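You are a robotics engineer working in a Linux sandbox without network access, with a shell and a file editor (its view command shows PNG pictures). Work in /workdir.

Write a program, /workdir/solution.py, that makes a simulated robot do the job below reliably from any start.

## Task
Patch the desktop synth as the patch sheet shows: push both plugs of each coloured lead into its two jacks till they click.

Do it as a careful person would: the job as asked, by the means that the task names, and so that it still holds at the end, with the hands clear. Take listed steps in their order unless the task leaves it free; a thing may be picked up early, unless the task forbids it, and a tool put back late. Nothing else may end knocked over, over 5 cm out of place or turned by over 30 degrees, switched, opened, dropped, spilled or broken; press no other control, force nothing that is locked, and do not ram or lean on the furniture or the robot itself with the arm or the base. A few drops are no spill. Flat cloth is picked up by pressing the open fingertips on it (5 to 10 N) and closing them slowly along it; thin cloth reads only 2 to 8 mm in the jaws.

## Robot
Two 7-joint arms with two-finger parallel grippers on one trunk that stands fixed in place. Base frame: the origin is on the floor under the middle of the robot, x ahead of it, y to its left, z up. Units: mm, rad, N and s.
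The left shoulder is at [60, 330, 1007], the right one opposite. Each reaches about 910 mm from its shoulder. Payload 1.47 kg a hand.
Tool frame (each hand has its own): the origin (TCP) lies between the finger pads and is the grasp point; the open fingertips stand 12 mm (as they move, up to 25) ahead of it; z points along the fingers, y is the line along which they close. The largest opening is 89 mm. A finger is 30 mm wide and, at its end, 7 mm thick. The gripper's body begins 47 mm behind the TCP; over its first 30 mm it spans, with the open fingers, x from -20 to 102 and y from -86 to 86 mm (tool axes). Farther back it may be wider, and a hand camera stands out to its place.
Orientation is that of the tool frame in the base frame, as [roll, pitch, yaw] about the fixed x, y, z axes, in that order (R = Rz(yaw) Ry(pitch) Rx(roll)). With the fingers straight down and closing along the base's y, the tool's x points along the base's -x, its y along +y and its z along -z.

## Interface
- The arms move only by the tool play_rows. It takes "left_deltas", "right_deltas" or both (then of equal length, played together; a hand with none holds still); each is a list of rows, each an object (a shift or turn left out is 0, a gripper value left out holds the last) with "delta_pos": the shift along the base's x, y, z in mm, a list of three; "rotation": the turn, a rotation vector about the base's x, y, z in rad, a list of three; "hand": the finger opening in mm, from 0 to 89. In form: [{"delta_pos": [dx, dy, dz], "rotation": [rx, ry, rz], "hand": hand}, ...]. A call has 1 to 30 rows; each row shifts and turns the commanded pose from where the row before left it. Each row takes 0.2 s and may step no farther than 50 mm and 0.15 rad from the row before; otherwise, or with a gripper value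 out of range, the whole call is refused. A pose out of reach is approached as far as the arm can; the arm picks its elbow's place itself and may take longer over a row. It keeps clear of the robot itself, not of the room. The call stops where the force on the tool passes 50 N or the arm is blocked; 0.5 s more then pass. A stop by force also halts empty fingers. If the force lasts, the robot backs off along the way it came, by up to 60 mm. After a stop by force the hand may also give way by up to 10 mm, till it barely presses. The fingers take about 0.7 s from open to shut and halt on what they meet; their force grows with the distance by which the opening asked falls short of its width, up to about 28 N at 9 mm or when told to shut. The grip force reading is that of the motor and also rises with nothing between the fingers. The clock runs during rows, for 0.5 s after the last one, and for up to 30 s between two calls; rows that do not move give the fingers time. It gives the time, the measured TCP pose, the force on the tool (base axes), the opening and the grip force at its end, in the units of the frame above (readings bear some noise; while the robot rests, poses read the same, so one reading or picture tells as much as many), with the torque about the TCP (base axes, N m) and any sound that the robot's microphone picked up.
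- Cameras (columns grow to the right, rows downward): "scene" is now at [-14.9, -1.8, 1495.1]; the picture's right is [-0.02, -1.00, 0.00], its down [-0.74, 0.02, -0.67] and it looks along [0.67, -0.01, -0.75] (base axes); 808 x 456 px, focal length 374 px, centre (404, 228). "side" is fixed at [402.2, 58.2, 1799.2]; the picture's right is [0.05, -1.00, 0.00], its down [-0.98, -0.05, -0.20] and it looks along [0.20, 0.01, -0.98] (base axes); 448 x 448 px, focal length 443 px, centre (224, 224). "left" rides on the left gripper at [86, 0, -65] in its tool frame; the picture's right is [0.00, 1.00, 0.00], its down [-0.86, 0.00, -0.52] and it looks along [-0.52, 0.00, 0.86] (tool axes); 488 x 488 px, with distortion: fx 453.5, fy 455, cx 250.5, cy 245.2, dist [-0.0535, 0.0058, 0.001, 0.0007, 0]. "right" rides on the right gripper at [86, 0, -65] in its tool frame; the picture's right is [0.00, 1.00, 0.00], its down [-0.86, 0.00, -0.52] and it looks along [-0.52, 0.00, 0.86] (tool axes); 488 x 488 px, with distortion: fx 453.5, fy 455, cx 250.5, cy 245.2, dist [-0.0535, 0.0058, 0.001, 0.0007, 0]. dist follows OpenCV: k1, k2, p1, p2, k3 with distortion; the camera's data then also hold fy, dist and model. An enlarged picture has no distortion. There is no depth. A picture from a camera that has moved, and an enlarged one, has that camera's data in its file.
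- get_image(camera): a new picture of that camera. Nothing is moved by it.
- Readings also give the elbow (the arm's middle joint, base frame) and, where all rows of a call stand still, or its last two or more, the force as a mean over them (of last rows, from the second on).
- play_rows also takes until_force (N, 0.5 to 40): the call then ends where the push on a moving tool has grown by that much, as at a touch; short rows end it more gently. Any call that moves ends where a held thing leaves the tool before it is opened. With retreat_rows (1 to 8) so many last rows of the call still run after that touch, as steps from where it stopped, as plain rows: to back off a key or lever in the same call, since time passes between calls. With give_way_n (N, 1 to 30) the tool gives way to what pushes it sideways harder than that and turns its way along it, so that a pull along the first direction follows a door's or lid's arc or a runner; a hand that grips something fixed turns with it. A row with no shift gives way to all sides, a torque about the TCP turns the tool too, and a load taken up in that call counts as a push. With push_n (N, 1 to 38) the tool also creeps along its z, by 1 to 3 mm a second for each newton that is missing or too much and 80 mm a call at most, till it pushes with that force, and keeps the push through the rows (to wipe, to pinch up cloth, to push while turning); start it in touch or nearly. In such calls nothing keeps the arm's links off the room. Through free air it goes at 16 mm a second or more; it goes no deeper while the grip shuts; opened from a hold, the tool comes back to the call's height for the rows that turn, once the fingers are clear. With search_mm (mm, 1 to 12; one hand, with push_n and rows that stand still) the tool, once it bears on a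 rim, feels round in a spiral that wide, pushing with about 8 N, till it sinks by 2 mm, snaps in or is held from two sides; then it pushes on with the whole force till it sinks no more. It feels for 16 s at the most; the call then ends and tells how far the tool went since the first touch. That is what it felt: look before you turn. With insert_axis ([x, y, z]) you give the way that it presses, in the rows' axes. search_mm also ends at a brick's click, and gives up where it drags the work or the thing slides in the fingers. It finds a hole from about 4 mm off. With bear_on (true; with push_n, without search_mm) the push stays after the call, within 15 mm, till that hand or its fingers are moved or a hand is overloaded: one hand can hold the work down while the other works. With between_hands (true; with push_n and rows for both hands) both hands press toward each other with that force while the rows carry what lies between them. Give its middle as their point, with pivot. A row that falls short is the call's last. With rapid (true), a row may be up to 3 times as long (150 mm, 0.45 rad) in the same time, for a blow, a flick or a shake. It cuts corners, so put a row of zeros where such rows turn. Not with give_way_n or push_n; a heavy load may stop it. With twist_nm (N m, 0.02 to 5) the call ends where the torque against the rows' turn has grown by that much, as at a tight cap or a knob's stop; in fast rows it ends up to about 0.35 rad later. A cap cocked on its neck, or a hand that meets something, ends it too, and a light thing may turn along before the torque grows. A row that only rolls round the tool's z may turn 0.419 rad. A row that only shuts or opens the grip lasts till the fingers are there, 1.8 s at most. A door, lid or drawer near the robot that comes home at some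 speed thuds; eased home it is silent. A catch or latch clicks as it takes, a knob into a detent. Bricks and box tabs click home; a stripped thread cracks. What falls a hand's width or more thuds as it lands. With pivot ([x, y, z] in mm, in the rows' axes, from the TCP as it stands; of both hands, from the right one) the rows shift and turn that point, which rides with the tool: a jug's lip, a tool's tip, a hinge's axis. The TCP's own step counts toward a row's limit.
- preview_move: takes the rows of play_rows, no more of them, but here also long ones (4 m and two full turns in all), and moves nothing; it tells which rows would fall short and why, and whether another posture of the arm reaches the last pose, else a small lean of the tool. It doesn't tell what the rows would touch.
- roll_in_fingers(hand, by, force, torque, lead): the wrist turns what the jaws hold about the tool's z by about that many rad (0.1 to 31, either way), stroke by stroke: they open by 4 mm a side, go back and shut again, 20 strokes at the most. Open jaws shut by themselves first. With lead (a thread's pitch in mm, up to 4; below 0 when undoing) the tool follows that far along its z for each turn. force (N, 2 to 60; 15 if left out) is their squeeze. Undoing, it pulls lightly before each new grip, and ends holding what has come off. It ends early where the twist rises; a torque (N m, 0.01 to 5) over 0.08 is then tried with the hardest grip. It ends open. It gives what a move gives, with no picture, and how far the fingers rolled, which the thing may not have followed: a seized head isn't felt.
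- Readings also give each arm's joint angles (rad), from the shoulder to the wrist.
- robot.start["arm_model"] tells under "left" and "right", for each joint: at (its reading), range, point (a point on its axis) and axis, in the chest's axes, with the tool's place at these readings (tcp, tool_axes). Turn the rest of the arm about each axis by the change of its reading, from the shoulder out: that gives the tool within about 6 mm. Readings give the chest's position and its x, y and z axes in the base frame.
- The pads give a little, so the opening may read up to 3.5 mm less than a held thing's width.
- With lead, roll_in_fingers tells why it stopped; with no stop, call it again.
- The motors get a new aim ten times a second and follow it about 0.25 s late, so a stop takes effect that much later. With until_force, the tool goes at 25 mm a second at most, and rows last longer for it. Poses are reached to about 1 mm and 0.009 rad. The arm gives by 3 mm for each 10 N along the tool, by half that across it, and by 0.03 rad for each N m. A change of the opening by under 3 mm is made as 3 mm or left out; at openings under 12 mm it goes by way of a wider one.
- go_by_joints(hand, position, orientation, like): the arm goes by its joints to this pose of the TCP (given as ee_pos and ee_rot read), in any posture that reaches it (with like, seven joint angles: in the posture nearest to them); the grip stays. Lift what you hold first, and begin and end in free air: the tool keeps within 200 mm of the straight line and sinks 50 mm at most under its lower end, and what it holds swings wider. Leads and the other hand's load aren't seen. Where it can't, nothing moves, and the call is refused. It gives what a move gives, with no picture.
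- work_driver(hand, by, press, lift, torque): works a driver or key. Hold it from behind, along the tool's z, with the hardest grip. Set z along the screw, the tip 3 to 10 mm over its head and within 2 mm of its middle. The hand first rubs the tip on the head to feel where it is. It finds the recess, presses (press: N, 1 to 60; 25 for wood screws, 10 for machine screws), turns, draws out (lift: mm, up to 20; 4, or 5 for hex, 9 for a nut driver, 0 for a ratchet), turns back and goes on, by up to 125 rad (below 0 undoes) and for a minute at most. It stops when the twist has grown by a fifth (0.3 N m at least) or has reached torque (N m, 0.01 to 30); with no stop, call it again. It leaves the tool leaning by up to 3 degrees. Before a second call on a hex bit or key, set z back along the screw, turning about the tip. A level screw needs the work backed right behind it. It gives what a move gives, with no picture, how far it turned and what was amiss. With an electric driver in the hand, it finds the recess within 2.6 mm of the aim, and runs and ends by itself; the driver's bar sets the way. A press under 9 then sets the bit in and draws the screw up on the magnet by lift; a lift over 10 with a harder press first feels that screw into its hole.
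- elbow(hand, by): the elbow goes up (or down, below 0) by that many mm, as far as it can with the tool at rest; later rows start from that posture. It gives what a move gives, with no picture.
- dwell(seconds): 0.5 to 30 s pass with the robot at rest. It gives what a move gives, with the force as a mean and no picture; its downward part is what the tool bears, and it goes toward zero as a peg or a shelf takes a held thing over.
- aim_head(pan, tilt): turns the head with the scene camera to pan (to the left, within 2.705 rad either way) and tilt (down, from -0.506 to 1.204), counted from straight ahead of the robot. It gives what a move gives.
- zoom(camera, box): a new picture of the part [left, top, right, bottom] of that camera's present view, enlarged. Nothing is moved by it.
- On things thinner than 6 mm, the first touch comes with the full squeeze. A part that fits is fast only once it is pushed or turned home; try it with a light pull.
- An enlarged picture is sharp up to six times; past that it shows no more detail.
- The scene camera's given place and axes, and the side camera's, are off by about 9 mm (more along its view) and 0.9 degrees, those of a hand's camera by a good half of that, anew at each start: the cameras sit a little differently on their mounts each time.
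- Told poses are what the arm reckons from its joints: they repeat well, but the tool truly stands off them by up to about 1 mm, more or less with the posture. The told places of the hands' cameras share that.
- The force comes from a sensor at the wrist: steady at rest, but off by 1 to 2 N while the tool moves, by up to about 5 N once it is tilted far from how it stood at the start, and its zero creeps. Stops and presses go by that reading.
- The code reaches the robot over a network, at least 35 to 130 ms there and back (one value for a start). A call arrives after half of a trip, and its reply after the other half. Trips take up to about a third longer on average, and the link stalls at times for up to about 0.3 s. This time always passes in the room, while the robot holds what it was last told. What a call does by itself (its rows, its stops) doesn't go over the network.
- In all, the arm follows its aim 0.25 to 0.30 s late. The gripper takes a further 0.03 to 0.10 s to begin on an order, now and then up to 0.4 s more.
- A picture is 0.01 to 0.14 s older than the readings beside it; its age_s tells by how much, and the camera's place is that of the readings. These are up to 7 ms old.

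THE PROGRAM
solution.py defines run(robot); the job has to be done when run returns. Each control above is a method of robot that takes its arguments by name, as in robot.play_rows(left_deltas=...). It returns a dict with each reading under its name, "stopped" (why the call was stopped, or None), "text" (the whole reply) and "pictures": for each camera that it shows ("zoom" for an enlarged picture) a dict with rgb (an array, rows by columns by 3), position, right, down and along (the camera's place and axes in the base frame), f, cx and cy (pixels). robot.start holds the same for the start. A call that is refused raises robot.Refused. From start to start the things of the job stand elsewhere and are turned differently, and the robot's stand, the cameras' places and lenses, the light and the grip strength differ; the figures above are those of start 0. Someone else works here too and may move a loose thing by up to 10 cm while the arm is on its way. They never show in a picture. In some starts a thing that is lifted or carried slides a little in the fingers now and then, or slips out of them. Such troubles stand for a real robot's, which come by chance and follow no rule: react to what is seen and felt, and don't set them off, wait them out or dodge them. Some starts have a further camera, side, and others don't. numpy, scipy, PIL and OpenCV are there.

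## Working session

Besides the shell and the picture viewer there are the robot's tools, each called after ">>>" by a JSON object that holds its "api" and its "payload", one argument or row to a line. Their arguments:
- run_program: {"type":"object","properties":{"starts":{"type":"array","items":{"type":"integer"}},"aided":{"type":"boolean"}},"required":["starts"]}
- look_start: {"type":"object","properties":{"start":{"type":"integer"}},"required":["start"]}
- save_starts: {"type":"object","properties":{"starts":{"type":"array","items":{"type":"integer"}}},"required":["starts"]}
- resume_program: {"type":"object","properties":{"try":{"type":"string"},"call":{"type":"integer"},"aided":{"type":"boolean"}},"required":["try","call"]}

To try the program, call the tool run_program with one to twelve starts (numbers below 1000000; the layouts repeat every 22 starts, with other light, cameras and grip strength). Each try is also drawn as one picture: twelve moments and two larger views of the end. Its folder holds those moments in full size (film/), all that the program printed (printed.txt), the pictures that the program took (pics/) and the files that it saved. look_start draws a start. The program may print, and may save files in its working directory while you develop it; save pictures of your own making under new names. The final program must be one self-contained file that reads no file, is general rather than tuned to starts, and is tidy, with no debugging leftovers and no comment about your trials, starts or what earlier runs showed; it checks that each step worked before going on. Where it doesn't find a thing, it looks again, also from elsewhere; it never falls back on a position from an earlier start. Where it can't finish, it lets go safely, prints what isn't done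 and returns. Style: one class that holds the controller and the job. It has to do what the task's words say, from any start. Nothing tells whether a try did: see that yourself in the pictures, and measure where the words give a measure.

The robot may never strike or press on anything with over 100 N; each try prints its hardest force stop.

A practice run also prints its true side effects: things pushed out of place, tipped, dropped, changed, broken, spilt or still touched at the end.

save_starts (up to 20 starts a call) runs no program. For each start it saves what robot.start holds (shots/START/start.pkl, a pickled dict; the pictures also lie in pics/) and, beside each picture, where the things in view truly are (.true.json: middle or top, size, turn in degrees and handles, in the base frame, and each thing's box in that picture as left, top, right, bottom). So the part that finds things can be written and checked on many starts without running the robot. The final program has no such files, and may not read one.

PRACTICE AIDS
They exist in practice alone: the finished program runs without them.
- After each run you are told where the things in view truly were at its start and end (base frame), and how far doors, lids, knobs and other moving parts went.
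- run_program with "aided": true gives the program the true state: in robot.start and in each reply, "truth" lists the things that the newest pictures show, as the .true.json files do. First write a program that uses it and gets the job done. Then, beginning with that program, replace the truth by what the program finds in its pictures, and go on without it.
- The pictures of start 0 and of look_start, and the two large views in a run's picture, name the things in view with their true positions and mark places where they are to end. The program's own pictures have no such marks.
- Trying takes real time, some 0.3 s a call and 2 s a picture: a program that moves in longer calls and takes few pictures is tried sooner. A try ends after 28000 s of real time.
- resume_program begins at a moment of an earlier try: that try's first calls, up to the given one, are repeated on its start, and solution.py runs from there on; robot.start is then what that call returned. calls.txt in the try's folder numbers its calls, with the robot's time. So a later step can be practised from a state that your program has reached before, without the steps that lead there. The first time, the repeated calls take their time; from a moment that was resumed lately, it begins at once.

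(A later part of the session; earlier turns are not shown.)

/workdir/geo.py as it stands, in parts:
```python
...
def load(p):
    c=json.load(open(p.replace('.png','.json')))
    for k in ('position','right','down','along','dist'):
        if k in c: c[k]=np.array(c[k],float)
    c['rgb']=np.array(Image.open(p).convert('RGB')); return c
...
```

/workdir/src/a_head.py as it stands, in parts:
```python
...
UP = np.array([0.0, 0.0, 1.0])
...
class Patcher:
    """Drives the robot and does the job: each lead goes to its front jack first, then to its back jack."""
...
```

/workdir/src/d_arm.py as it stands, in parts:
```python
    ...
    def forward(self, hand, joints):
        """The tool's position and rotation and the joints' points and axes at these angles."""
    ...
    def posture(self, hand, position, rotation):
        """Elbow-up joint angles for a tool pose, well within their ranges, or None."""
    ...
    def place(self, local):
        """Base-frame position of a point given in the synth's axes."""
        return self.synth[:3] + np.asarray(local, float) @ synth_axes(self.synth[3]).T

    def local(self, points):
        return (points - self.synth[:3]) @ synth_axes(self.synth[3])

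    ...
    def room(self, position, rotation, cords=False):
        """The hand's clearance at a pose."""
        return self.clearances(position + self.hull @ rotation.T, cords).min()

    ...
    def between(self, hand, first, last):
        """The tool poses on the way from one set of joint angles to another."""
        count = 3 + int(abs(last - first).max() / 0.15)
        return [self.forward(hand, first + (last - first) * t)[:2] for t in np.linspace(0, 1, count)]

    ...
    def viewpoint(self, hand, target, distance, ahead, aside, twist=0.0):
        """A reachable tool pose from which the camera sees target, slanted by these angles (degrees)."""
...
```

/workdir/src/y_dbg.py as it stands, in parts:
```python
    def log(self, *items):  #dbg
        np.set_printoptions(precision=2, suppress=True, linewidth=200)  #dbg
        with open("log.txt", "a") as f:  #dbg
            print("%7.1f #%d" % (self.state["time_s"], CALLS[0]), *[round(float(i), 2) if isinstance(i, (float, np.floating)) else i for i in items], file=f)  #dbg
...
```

```bash
cd /workdir && grep -v '   \.' runs/011_start0/log.txt | cut -c1-230 | grep -v " press " | tail -n +231; echo; sed -n '/ #57 /,/ #79 /p' runs/011_start0/log.txt | cut -c1-170; ls runs/011_start0/pics | head -150 | tr '\n' ' '
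```

```text
 1010.9 #706 hover [3, 9, 10] [1.81 0.71 0.  ]
 1013.8 #708 peck 0 0 26.81 [ 1.5 -0.5  1.4]
 1017.2 #711 peck 2 0 26.25 [0.6 0.  1.2]
 1020.4 #714 peck -2 0 28.25 [0.8 0.4 1.5]
 1023.6 #717 peck 4 0 27.39 [0.6 0.7 1.3]
 1026.8 #720 peck -4 0 28.09 [0.8 0.4 1.5]
 1030.0 #723 peck 1 1.9 27.64 [0.6 0.2 1.4]
 1033.6 #726 peck 1 -1.9 21.69 [2.7 0.1 1.9]
 1039.5 #732 regrip 60 6
 1048.1 #740   NOTE l 2 {} off [-0.12  0.08  6.45] F [-3.3, 1.2, 10.8] q [ 0.44  0.81  0.18  2.    0.48 -0.78 -0.31]  ['heard: snap']
 1051.5 #743 ====  blue 14
 1057.9 #749 found blue [(1.0, array([-18.5,   0.9,  -0.1]), array([ 0.01, -0.01, -1.  ])), (0.96, array([-33.2, -61. , -36.7]), array([-0.57,  0.41, -0.71]))]
 1057.9 #749 plan left direct 1.52 [-33.22 -60.99 -36.71] [-0.79 -0.05  0.61] [-2.96  0.   34.49] 42.0
 1062.3 #752 close 0.9 0.78 [-0.23  0.19  0.39] [-0.  0.  0.]
 1065.3 #754 touch -0.19 [-0.1  0.1  0.2]
 1066.2 #755 grip 14.1 [-3.17 -0.   34.24] -42.22 14.5
 1066.2 #755 carry room 19.13 20
 1079.3 #757 in hand 0.67 [-0.36 -0.33  0.43] [-0.03  0.01 -0.03]
 1079.3 #757 hover [15] [0. 0. 0.]
 1082.3 #759 peck 0 0 26.97 [-0.1  0.7  1.2]
 1085.7 #762 peck 2 0 26.77 [-0.2  0.5  1.2]
 1089.0 #765 peck -2 0 26.87 [-0.1  0.5  1.2]
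 1092.2 #768 peck 4 0 28.57 [-0.2  0.4  1.5]
 1095.5 #771 peck -4 0 27.61 [ 0.9 -0.1  1.4]
 1098.9 #774 peck 1 1.9 21.46 [-1.8 -1.   2.2]
 1122.4 #797 regrip 42.22 6
 1136.5 #809   NOTE l 3 {} off [ 1.27 -0.55 23.31] F [-8.0, 7.2, 25.9] q [ 0.68  0.91 -0.18  1.44 -0.64  0.1   0.91]  ['heard: snap']
 1141.1 #812 ====  orange 0
 1141.1 #812 SETBACK orange 0 there is no free way for the arm
 1141.1 #814 ====  orange 0
 1141.1 #814 SETBACK orange 0 there is no free way for the arm
 1141.1 #816 ====  orange 0
 1141.1 #816 SETBACK orange 0 there is no free way for the arm
 1141.1 #818 ====  orange 0
 1141.1 #818 SETBACK orange 0 there is no free way for the arm

   84.8 #57 in hand 0.6 [-0.36 -0.73  0.65] [-0.   -0.   -0.01]
   84.8 #57 hover [5, 7, 12, 13, 14] [0.22 0.3  0.  ]
   86.0 #58    . r 2 {} off [-0.41 -0.08 -0.04] F [0.5, -0.6, -0.2] q [ 0.27  0.47  0.15  2.25 -2.79  0.99  2.93]  []
   88.0 #59    . r 7 {'until_force': 3.5} off [ 0.09 -0.48 -0.94] F [0.6, -2.4, -0.1] q [ 0.27  0.51  0.15  2.24 -2.8   1.02  2.93]  []
   88.0 #59 peck 0 0 20.03 [ 0.6 -2.4 -0.1]
   89.2 #60    . r 3 {} off [-0.01 -0.28  0.36] F [-0.3, -3.0, 2.4] q [ 0.28  0.52  0.15  2.24 -2.8   1.03  2.94]  []
   89.2 #60 press 17.38 [-0.3 -3.   2.4] 
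   90.3 #61    . r 3 {} off [-0.11 -0.18  0.66] F [-0.8, -3.2, 2.9] q [ 0.28  0.53  0.15  2.24 -2.8   1.04  2.94]  []
   90.3 #61 press 13.68 [-0.8 -3.2  2.9] 
   91.5 #62    . r 3 {} off [-0.21 -0.38  1.2 ] F [-0.6, -3.1, 3.0] q [ 0.28  0.53  0.15  2.24 -2.8   1.04  2.94]  []
   91.5 #62 press 11.38 [-0.6 -3.1  3. ] 
   92.4 #63    . r 2 {} off [-0.31 -0.28  2.19] F [-1.5, -2.7, 4.7] q [ 0.27  0.54  0.15  2.24 -2.81  1.05  2.94]  []
   92.4 #63 press 10.72 [-1.5 -2.7  4.7] 
   93.4 #64    . r 2 {} off [ 0.29 -0.08  3.09] F [-2.0, -3.5, 6.2] q [ 0.28  0.54  0.15  2.24 -2.8   1.05  2.94]  []
   93.4 #64 press 10.14 [-2.  -3.5  6.2] 
   94.3 #65    . r 2 {} off [ 0.09 -0.28  3.99] F [-1.4, -3.1, 7.2] q [ 0.28  0.54  0.15  2.24 -2.81  1.06  2.94]  []
   94.3 #65 press 9.63 [-1.4 -3.1  7.2] 
   95.2 #66    . r 2 {} off [ 0.29 -0.48  4.89] F [-1.7, -3.2, 8.4] q [ 0.28  0.55  0.15  2.24 -2.81  1.06  2.94]  []
   95.2 #66 press 9.05 [-1.7 -3.2  8.4] 
   96.2 #67    . r 2 {} off [ 0.39 -0.38  5.79] F [-2.1, -3.2, 9.8] q [ 0.28  0.55  0.15  2.24 -2.81  1.07  2.94]  []
   96.2 #67 press 8.5 [-2.1 -3.2  9.8] 
   97.2 #68    . r 2 {} off [ 0.59 -0.38  5.59] F [-2.1, -3.2, 9.5] q [ 0.28  0.55  0.15  2.23 -2.81  1.07  2.94]  []
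   97.2 #68 press 6.8 [-2.1 -3.2  9.5] 
   98.1 #69    . r 2 {} off [ 0.79 -0.38  0.1 ] F [3.0, -1.3, 1.3] q [ 0.27  0.55  0.15  2.23 -2.81  1.06  2.94]  []
   98.1 #69 regrip 60 6
  100.3 #71    . r 3 {} off [-0.45 -0.09 -0.77] F [0.8, -0.5, -0.4] q [ 0.23  0.48  0.14  2.04 -2.64  0.48  2.74]  []
  102.5 #73    . r 3 {} off [-0.55 -0.09  3.43] F [-2.3, -1.7, 5.9] q [ 0.22  0.48  0.14  2.04 -2.64  0.48  2.74]  []
  102.5 #73 press 6.26 [-2.3 -1.7  5.9] 
  103.6 #74    . r 3 {} off [-0.85  0.11  5.33] F [-3.9, -2.2, 9.2] q [ 0.22  0.49  0.14  2.04 -2.64  0.49  2.75]  []
  103.6 #74 press 4.18 [-3.9 -2.2  9.2] 
  104.8 #75    . r 3 {} off [-0.45 -0.09  5.58] F [-3.8, -2.4, 9.4] q [ 0.22  0.5   0.14  2.04 -2.65  0.5   2.75]  []
  104.8 #75 press 1.08 [-3.8 -2.4  9.4] 
  105.7 #76   NOTE r 2 {} off [-0.75 -0.09  5.07] F [-3.4, -2.1, 9.4] q [ 0.25  0.5   0.11  2.04 -2.66  0.5   2.77]  ['heard: snap']
  105.7 #76 press -1.22 [-3.4 -2.1  9.4] heard: snap
  106.6 #77    . r 2 {} off [-0.65 -0.09  0.  ] F [0.3, -0.5, 2.4] q [ 0.25  0.5   0.11  2.04 -2.66  0.49  2.77]  []
  109.0 #79    . r 4 {} off [-0.94  0.72 -1.  ] F [0.6, -0.5, -0.5] q [ 0.26  0.3   0.12  2.19 -2.59  0.45  2.73]  []
000_left.json 000_left.png 000_right.json 000_right.png 000_scene.json 000_scene.png 000_side.json 000_side.png 004_scene.json 004_scene.png 005_scene.json 005_scene.png 006_zoom.json 006_zoom.png 007_scene.json 007_scene.png 008_zoom.json 008_zoom.png 010_left.json 010_left.png 013_left.json 013_left.png 015_left.json 015_left.png 020_left.json 020_left.png 022_left.json 022_left.png 028_left.json 028_left.png 031_scene.json 031_scene.png 032_zoom.json 032_zoom.png 034_right.json 034_right.png 036_right.json 036_right.png 039_right.json 039_right.png 044_right.json 044_right.png 046_right.json 046_right.png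 049_right.json 049_right.png 054_right.json 054_right.png 057_right.json 057_right.png 060_right.json 060_right.png 069_right.json 069_right.png 099_right.json 099_right.png 102_right.json 102_right.png 105_right.json 105_right.png 112_right.json 112_right.png 150_left.json 150_left.png 155_left.json 155_left.png 158_left.json 158_left.png 167_left.json 167_left.png 203_left.json 203_left.png 205_left.json 205_left.png 208_left.json 208_left.png 214_left.json 214_left.png 247_right.json 247_right.png 249_right.json 249_right.png 253_right.json 253_right.png 258_scene.json 258_scene.png 259_zoom.json 259_zoom.png 263_right.json 263_right.png 265_right.json 265_right.png 268_right.json 268_right.png 274_scene.json 274_scene.png 275_zoom.json 275_zoom.png 278_right.json 278_right.png 280_right.json 280_right.png 283_right.json 283_right.png 289_scene.json 289_scene.png 290_zoom.json 290_zoom.png 294_right.json 294_right.png 296_right.json 296_right.png 299_right.json 299_right.png 305_scene.json 305_scene.png 306_zoom.json 306_zoom.png 310_right.json 310_right.png 312_right.json 312_right.png 315_right.json 315_right.png 323_right.json 323_right.png 396_scene.json 396_scene.png 397_zoom.json 397_zoom.png 403_right.json 403_right.png 405_right.json 405_right.png 409_left.json 409_left.png 414_left.json 414_left.png 418_right.json 418_right.png 420_right.json 420_right.png 423_right.json 423_right.png 430_right.json 430_right.png 502_scene.json 502_scene.png 503_zoom.json 503_zoom.png 
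```

```bash
cd /workdir && cat mont.py dev.py && ls runs/011_start0/pics | grep zoom.png | tr '\n' ' ' && cd runs/011_start0/pics && python3 /workdir/mont.py /workdir/v/a.png 2 0.95 032_zoom.png 259_zoom.png 397_zoom.png 503_zoom.png $(ls *_zoom.png | tail -1)
```

```text
import sys
from PIL import Image, ImageDraw
def mont(files,out,cols=3,scale=1.0):
    ims=[Image.open(f).convert('RGB') for f in files]
    ims=[m.resize((int(m.width*scale),int(m.height*scale)),Image.LANCZOS) for m in ims]
    w=max(m.width for m in ims); h=max(m.height for m in ims)
    cols=min(cols,len(ims)); rows=(len(ims)+cols-1)//cols
    W=Image.new('RGB',(w*cols,h*rows)); d=ImageDraw.Draw(W)
    for i,(m,f) in enumerate(zip(ims,files)):
        W.paste(m,((i%cols)*w,(i//cols)*h)); d.text(((i%cols)*w+3,(i//cols)*h+3),f.split('/')[-1],fill=(255,255,0))
    W.save(out)
if __name__=='__main__':
    mont(sys.argv[4:],sys.argv[1],int(sys.argv[2]),float(sys.argv[3]))
import pickle,time,sys,glob,json
from PIL import Image
import geo
exec(''.join(open('/workdir/src/'+f).read() for f in sorted(__import__('os').listdir('/workdir/src')) if f.endswith('.py')))
np.set_printoptions(precision=2,suppress=True,linewidth=170)
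P=Patcher.__new__(Patcher)
def lv(f,mount=None):
    v=P.develop(geo.load(f)); return v if mount is None else P.remounted(v,mount)
def draw(v,plugs,g=0.6):
    im=np.ascontiguousarray((255*(np.asarray(v['rgb'])/255.)**g).astype(np.uint8))
    for pl in plugs:
        for q in project(v,P.outline(v['eye'],pl)[0])[0]: cv2.circle(im,tuple(np.rint(q).astype(int).tolist()),1,(255,255,255),-1)
        cv2.circle(im,tuple(np.rint(project(v,pl.shoulder+30*pl.axis)[0]).astype(int).tolist()),2,(255,0,0),-1)
    return im
006_zoom.png 008_zoom.png 032_zoom.png 259_zoom.png 275_zoom.png 290_zoom.png 306_zoom.png 397_zoom.png 503_zoom.png 579_zoom.png 651_zoom.png 869_zoom.png 871_zoom.png 873_zoom.png 875_zoom.png 879_zoom.png 
```

View /workdir/v/a.png

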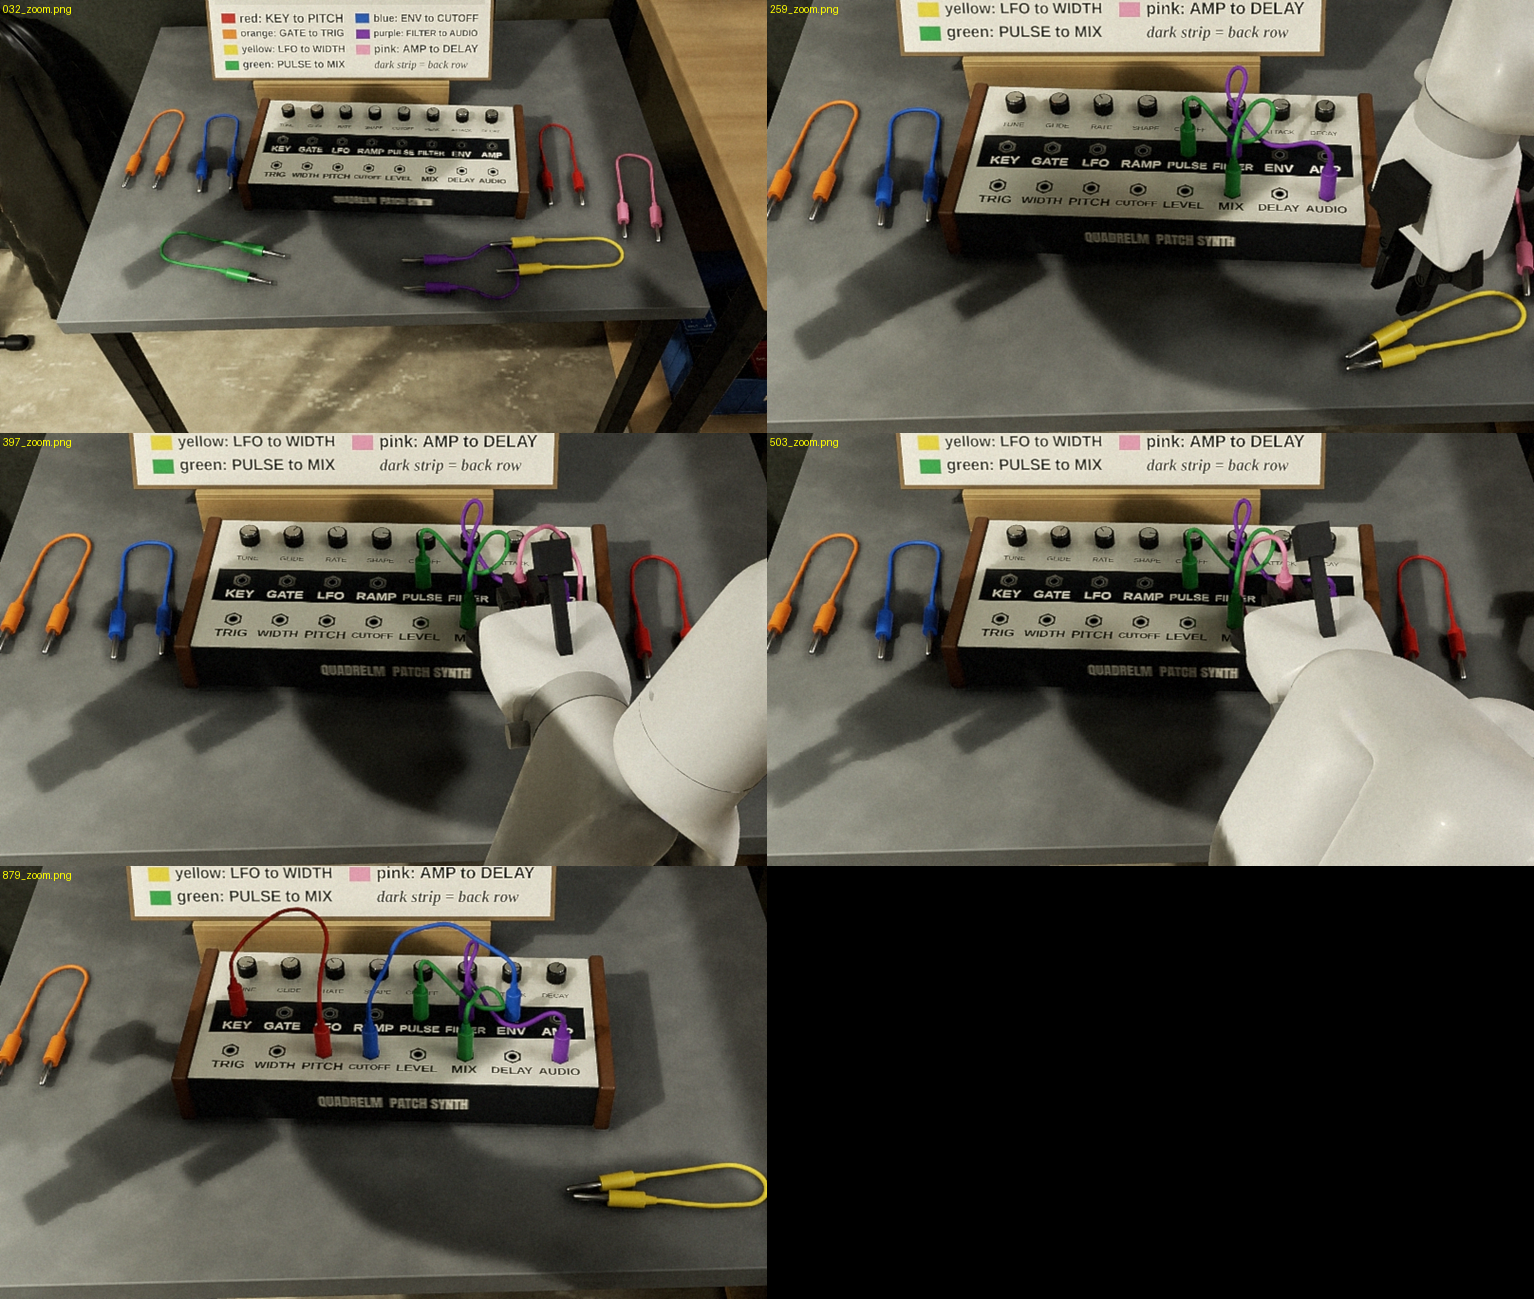

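```bash
cd /workdir && tail -12 runs/011_start0/log.txt | cut -c1-200; grep " #81[01] " runs/011_start0/log.txt | cut -c1-200; cat > t.py <<'E'
from dev import *
st=pickle.load(open('shots/0/start.pkl','rb'))
class R: start=st
P=Patcher(R)
P.synth=np.array([673.65,18.27,788.67,-0.075]); P.hand='left'; P.seated={7,13,5,12,2,8,3,14}; P.free_width=(-433,420)
import re
l=[x for x in open('runs/011_start0/log.txt') if ' #812 ' in x and ' q ' in x][-1]
q=np.array(re.search(r'q \[(.*?)\]',l).group(1).split(),float)
here,turned=P.forward('left',q)[:2]
print(P.local(here),turned[:,2],P.room(here,turned,True))
position,rotation=P.viewpoint('left',P.place([-365,45,-51]),235,24,14)
print(P.local(position),P.room(position,rotation,True))
for floor in P.table + np.array([0, 110, 150, 190, 240, 300]):
    start, end = (p + UP * max(0, floor - p[2]) for p in (here, position))
    first = q if start[2] == here[2] else P.posture('left', start, turned)
    last = P.posture('left', end, rotation)
    print(floor,first,last)
    if first is not None and last is not None: print(np.round([P.room(*pose, cords=True) for pose in P.between('left', first, last)]))
E
python3 t.py
```

```text
 1138.0 #810    . l 5 {} off [ 1.27 -0.55  0.9 ] F [8.0, -3.1, 0.9] q [ 0.67  0.9  -0.16  1.44 -0.63  0.12  0.89]  []
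 1141.1 #812    . l 5 {} off [-1.91  0.34 -1.03] F [0.0, 0.3, 0.5] q [ 0.69  0.7  -0.15  1.62 -0.64  0.15  0.88]  []
 1141.1 #812 ====  orange 0
 1141.1 #812 SETBACK orange 0 there is no free way for the arm
 1141.1 #814 ====  orange 0
 1141.1 #814 SETBACK orange 0 there is no free way for the arm
 1141.1 #816 ====  orange 0
 1141.1 #816 SETBACK orange 0 there is no free way for the arm
 1141.1 #818 ====  orange 0
 1141.1 #818 SETBACK orange 0 there is no free way for the arm
 1145.1 #821    . l 3 {} off [-2.61  0.44 -1.37] F [0.0, 0.4, 0.5] q [ 0.6   0.54 -0.01  1.59 -0.53  0.35  0.71]  []
 1147.3 #822    . l 0 joints off [-0.39  0.44  0.1 ] F [-0.4, 0.0, 0.2] q [-0.56 -0.36 -0.01  2.03 -0.01  1.48  0.  ]  []
 1138.0 #810    . l 5 {} off [ 1.27 -0.55  0.9 ] F [8.0, -3.1, 0.9] q [ 0.67  0.9  -0.16  1.44 -0.63  0.12  0.89]  []
[99.33 10.42 83.19] [ 0.63 -0.22 -0.74] -13.058528428602461
[-322.2   -39.87   52.88] 62.396662671040076
730.67 [ 0.69  0.7  -0.15  1.62 -0.64  0.15  0.88] [ 0.75  0.68 -0.67  2.35  0.26 -0.61  0.15]
[-13. -16. -15. -19. -21.  -7.   0.  42.  62.]
840.67 [ 0.69  0.7  -0.15  1.62 -0.64  0.15  0.88] [ 0.75  0.68 -0.67  2.35  0.26 -0.61  0.15]
[-13. -16. -15. -19. -21.  -7.   0.  42.  62.]
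880.67 [ 0.79  0.69 -0.25  1.64 -0.41  0.13  0.7 ] [ 0.85  0.58 -0.79  2.37  0.24 -0.53  0.13]
[-10. -18. -17. -20.  -4.  49.  72.]
920.67 [ 0.76  0.62 -0.2   1.63 -0.4   0.21  0.66] None
970.67 [ 0.73  0.54 -0.16  1.6  -0.36  0.32  0.6 ] None
1030.67 [ 0.72  0.48 -0.13  1.52 -0.31  0.46  0.52] None
```

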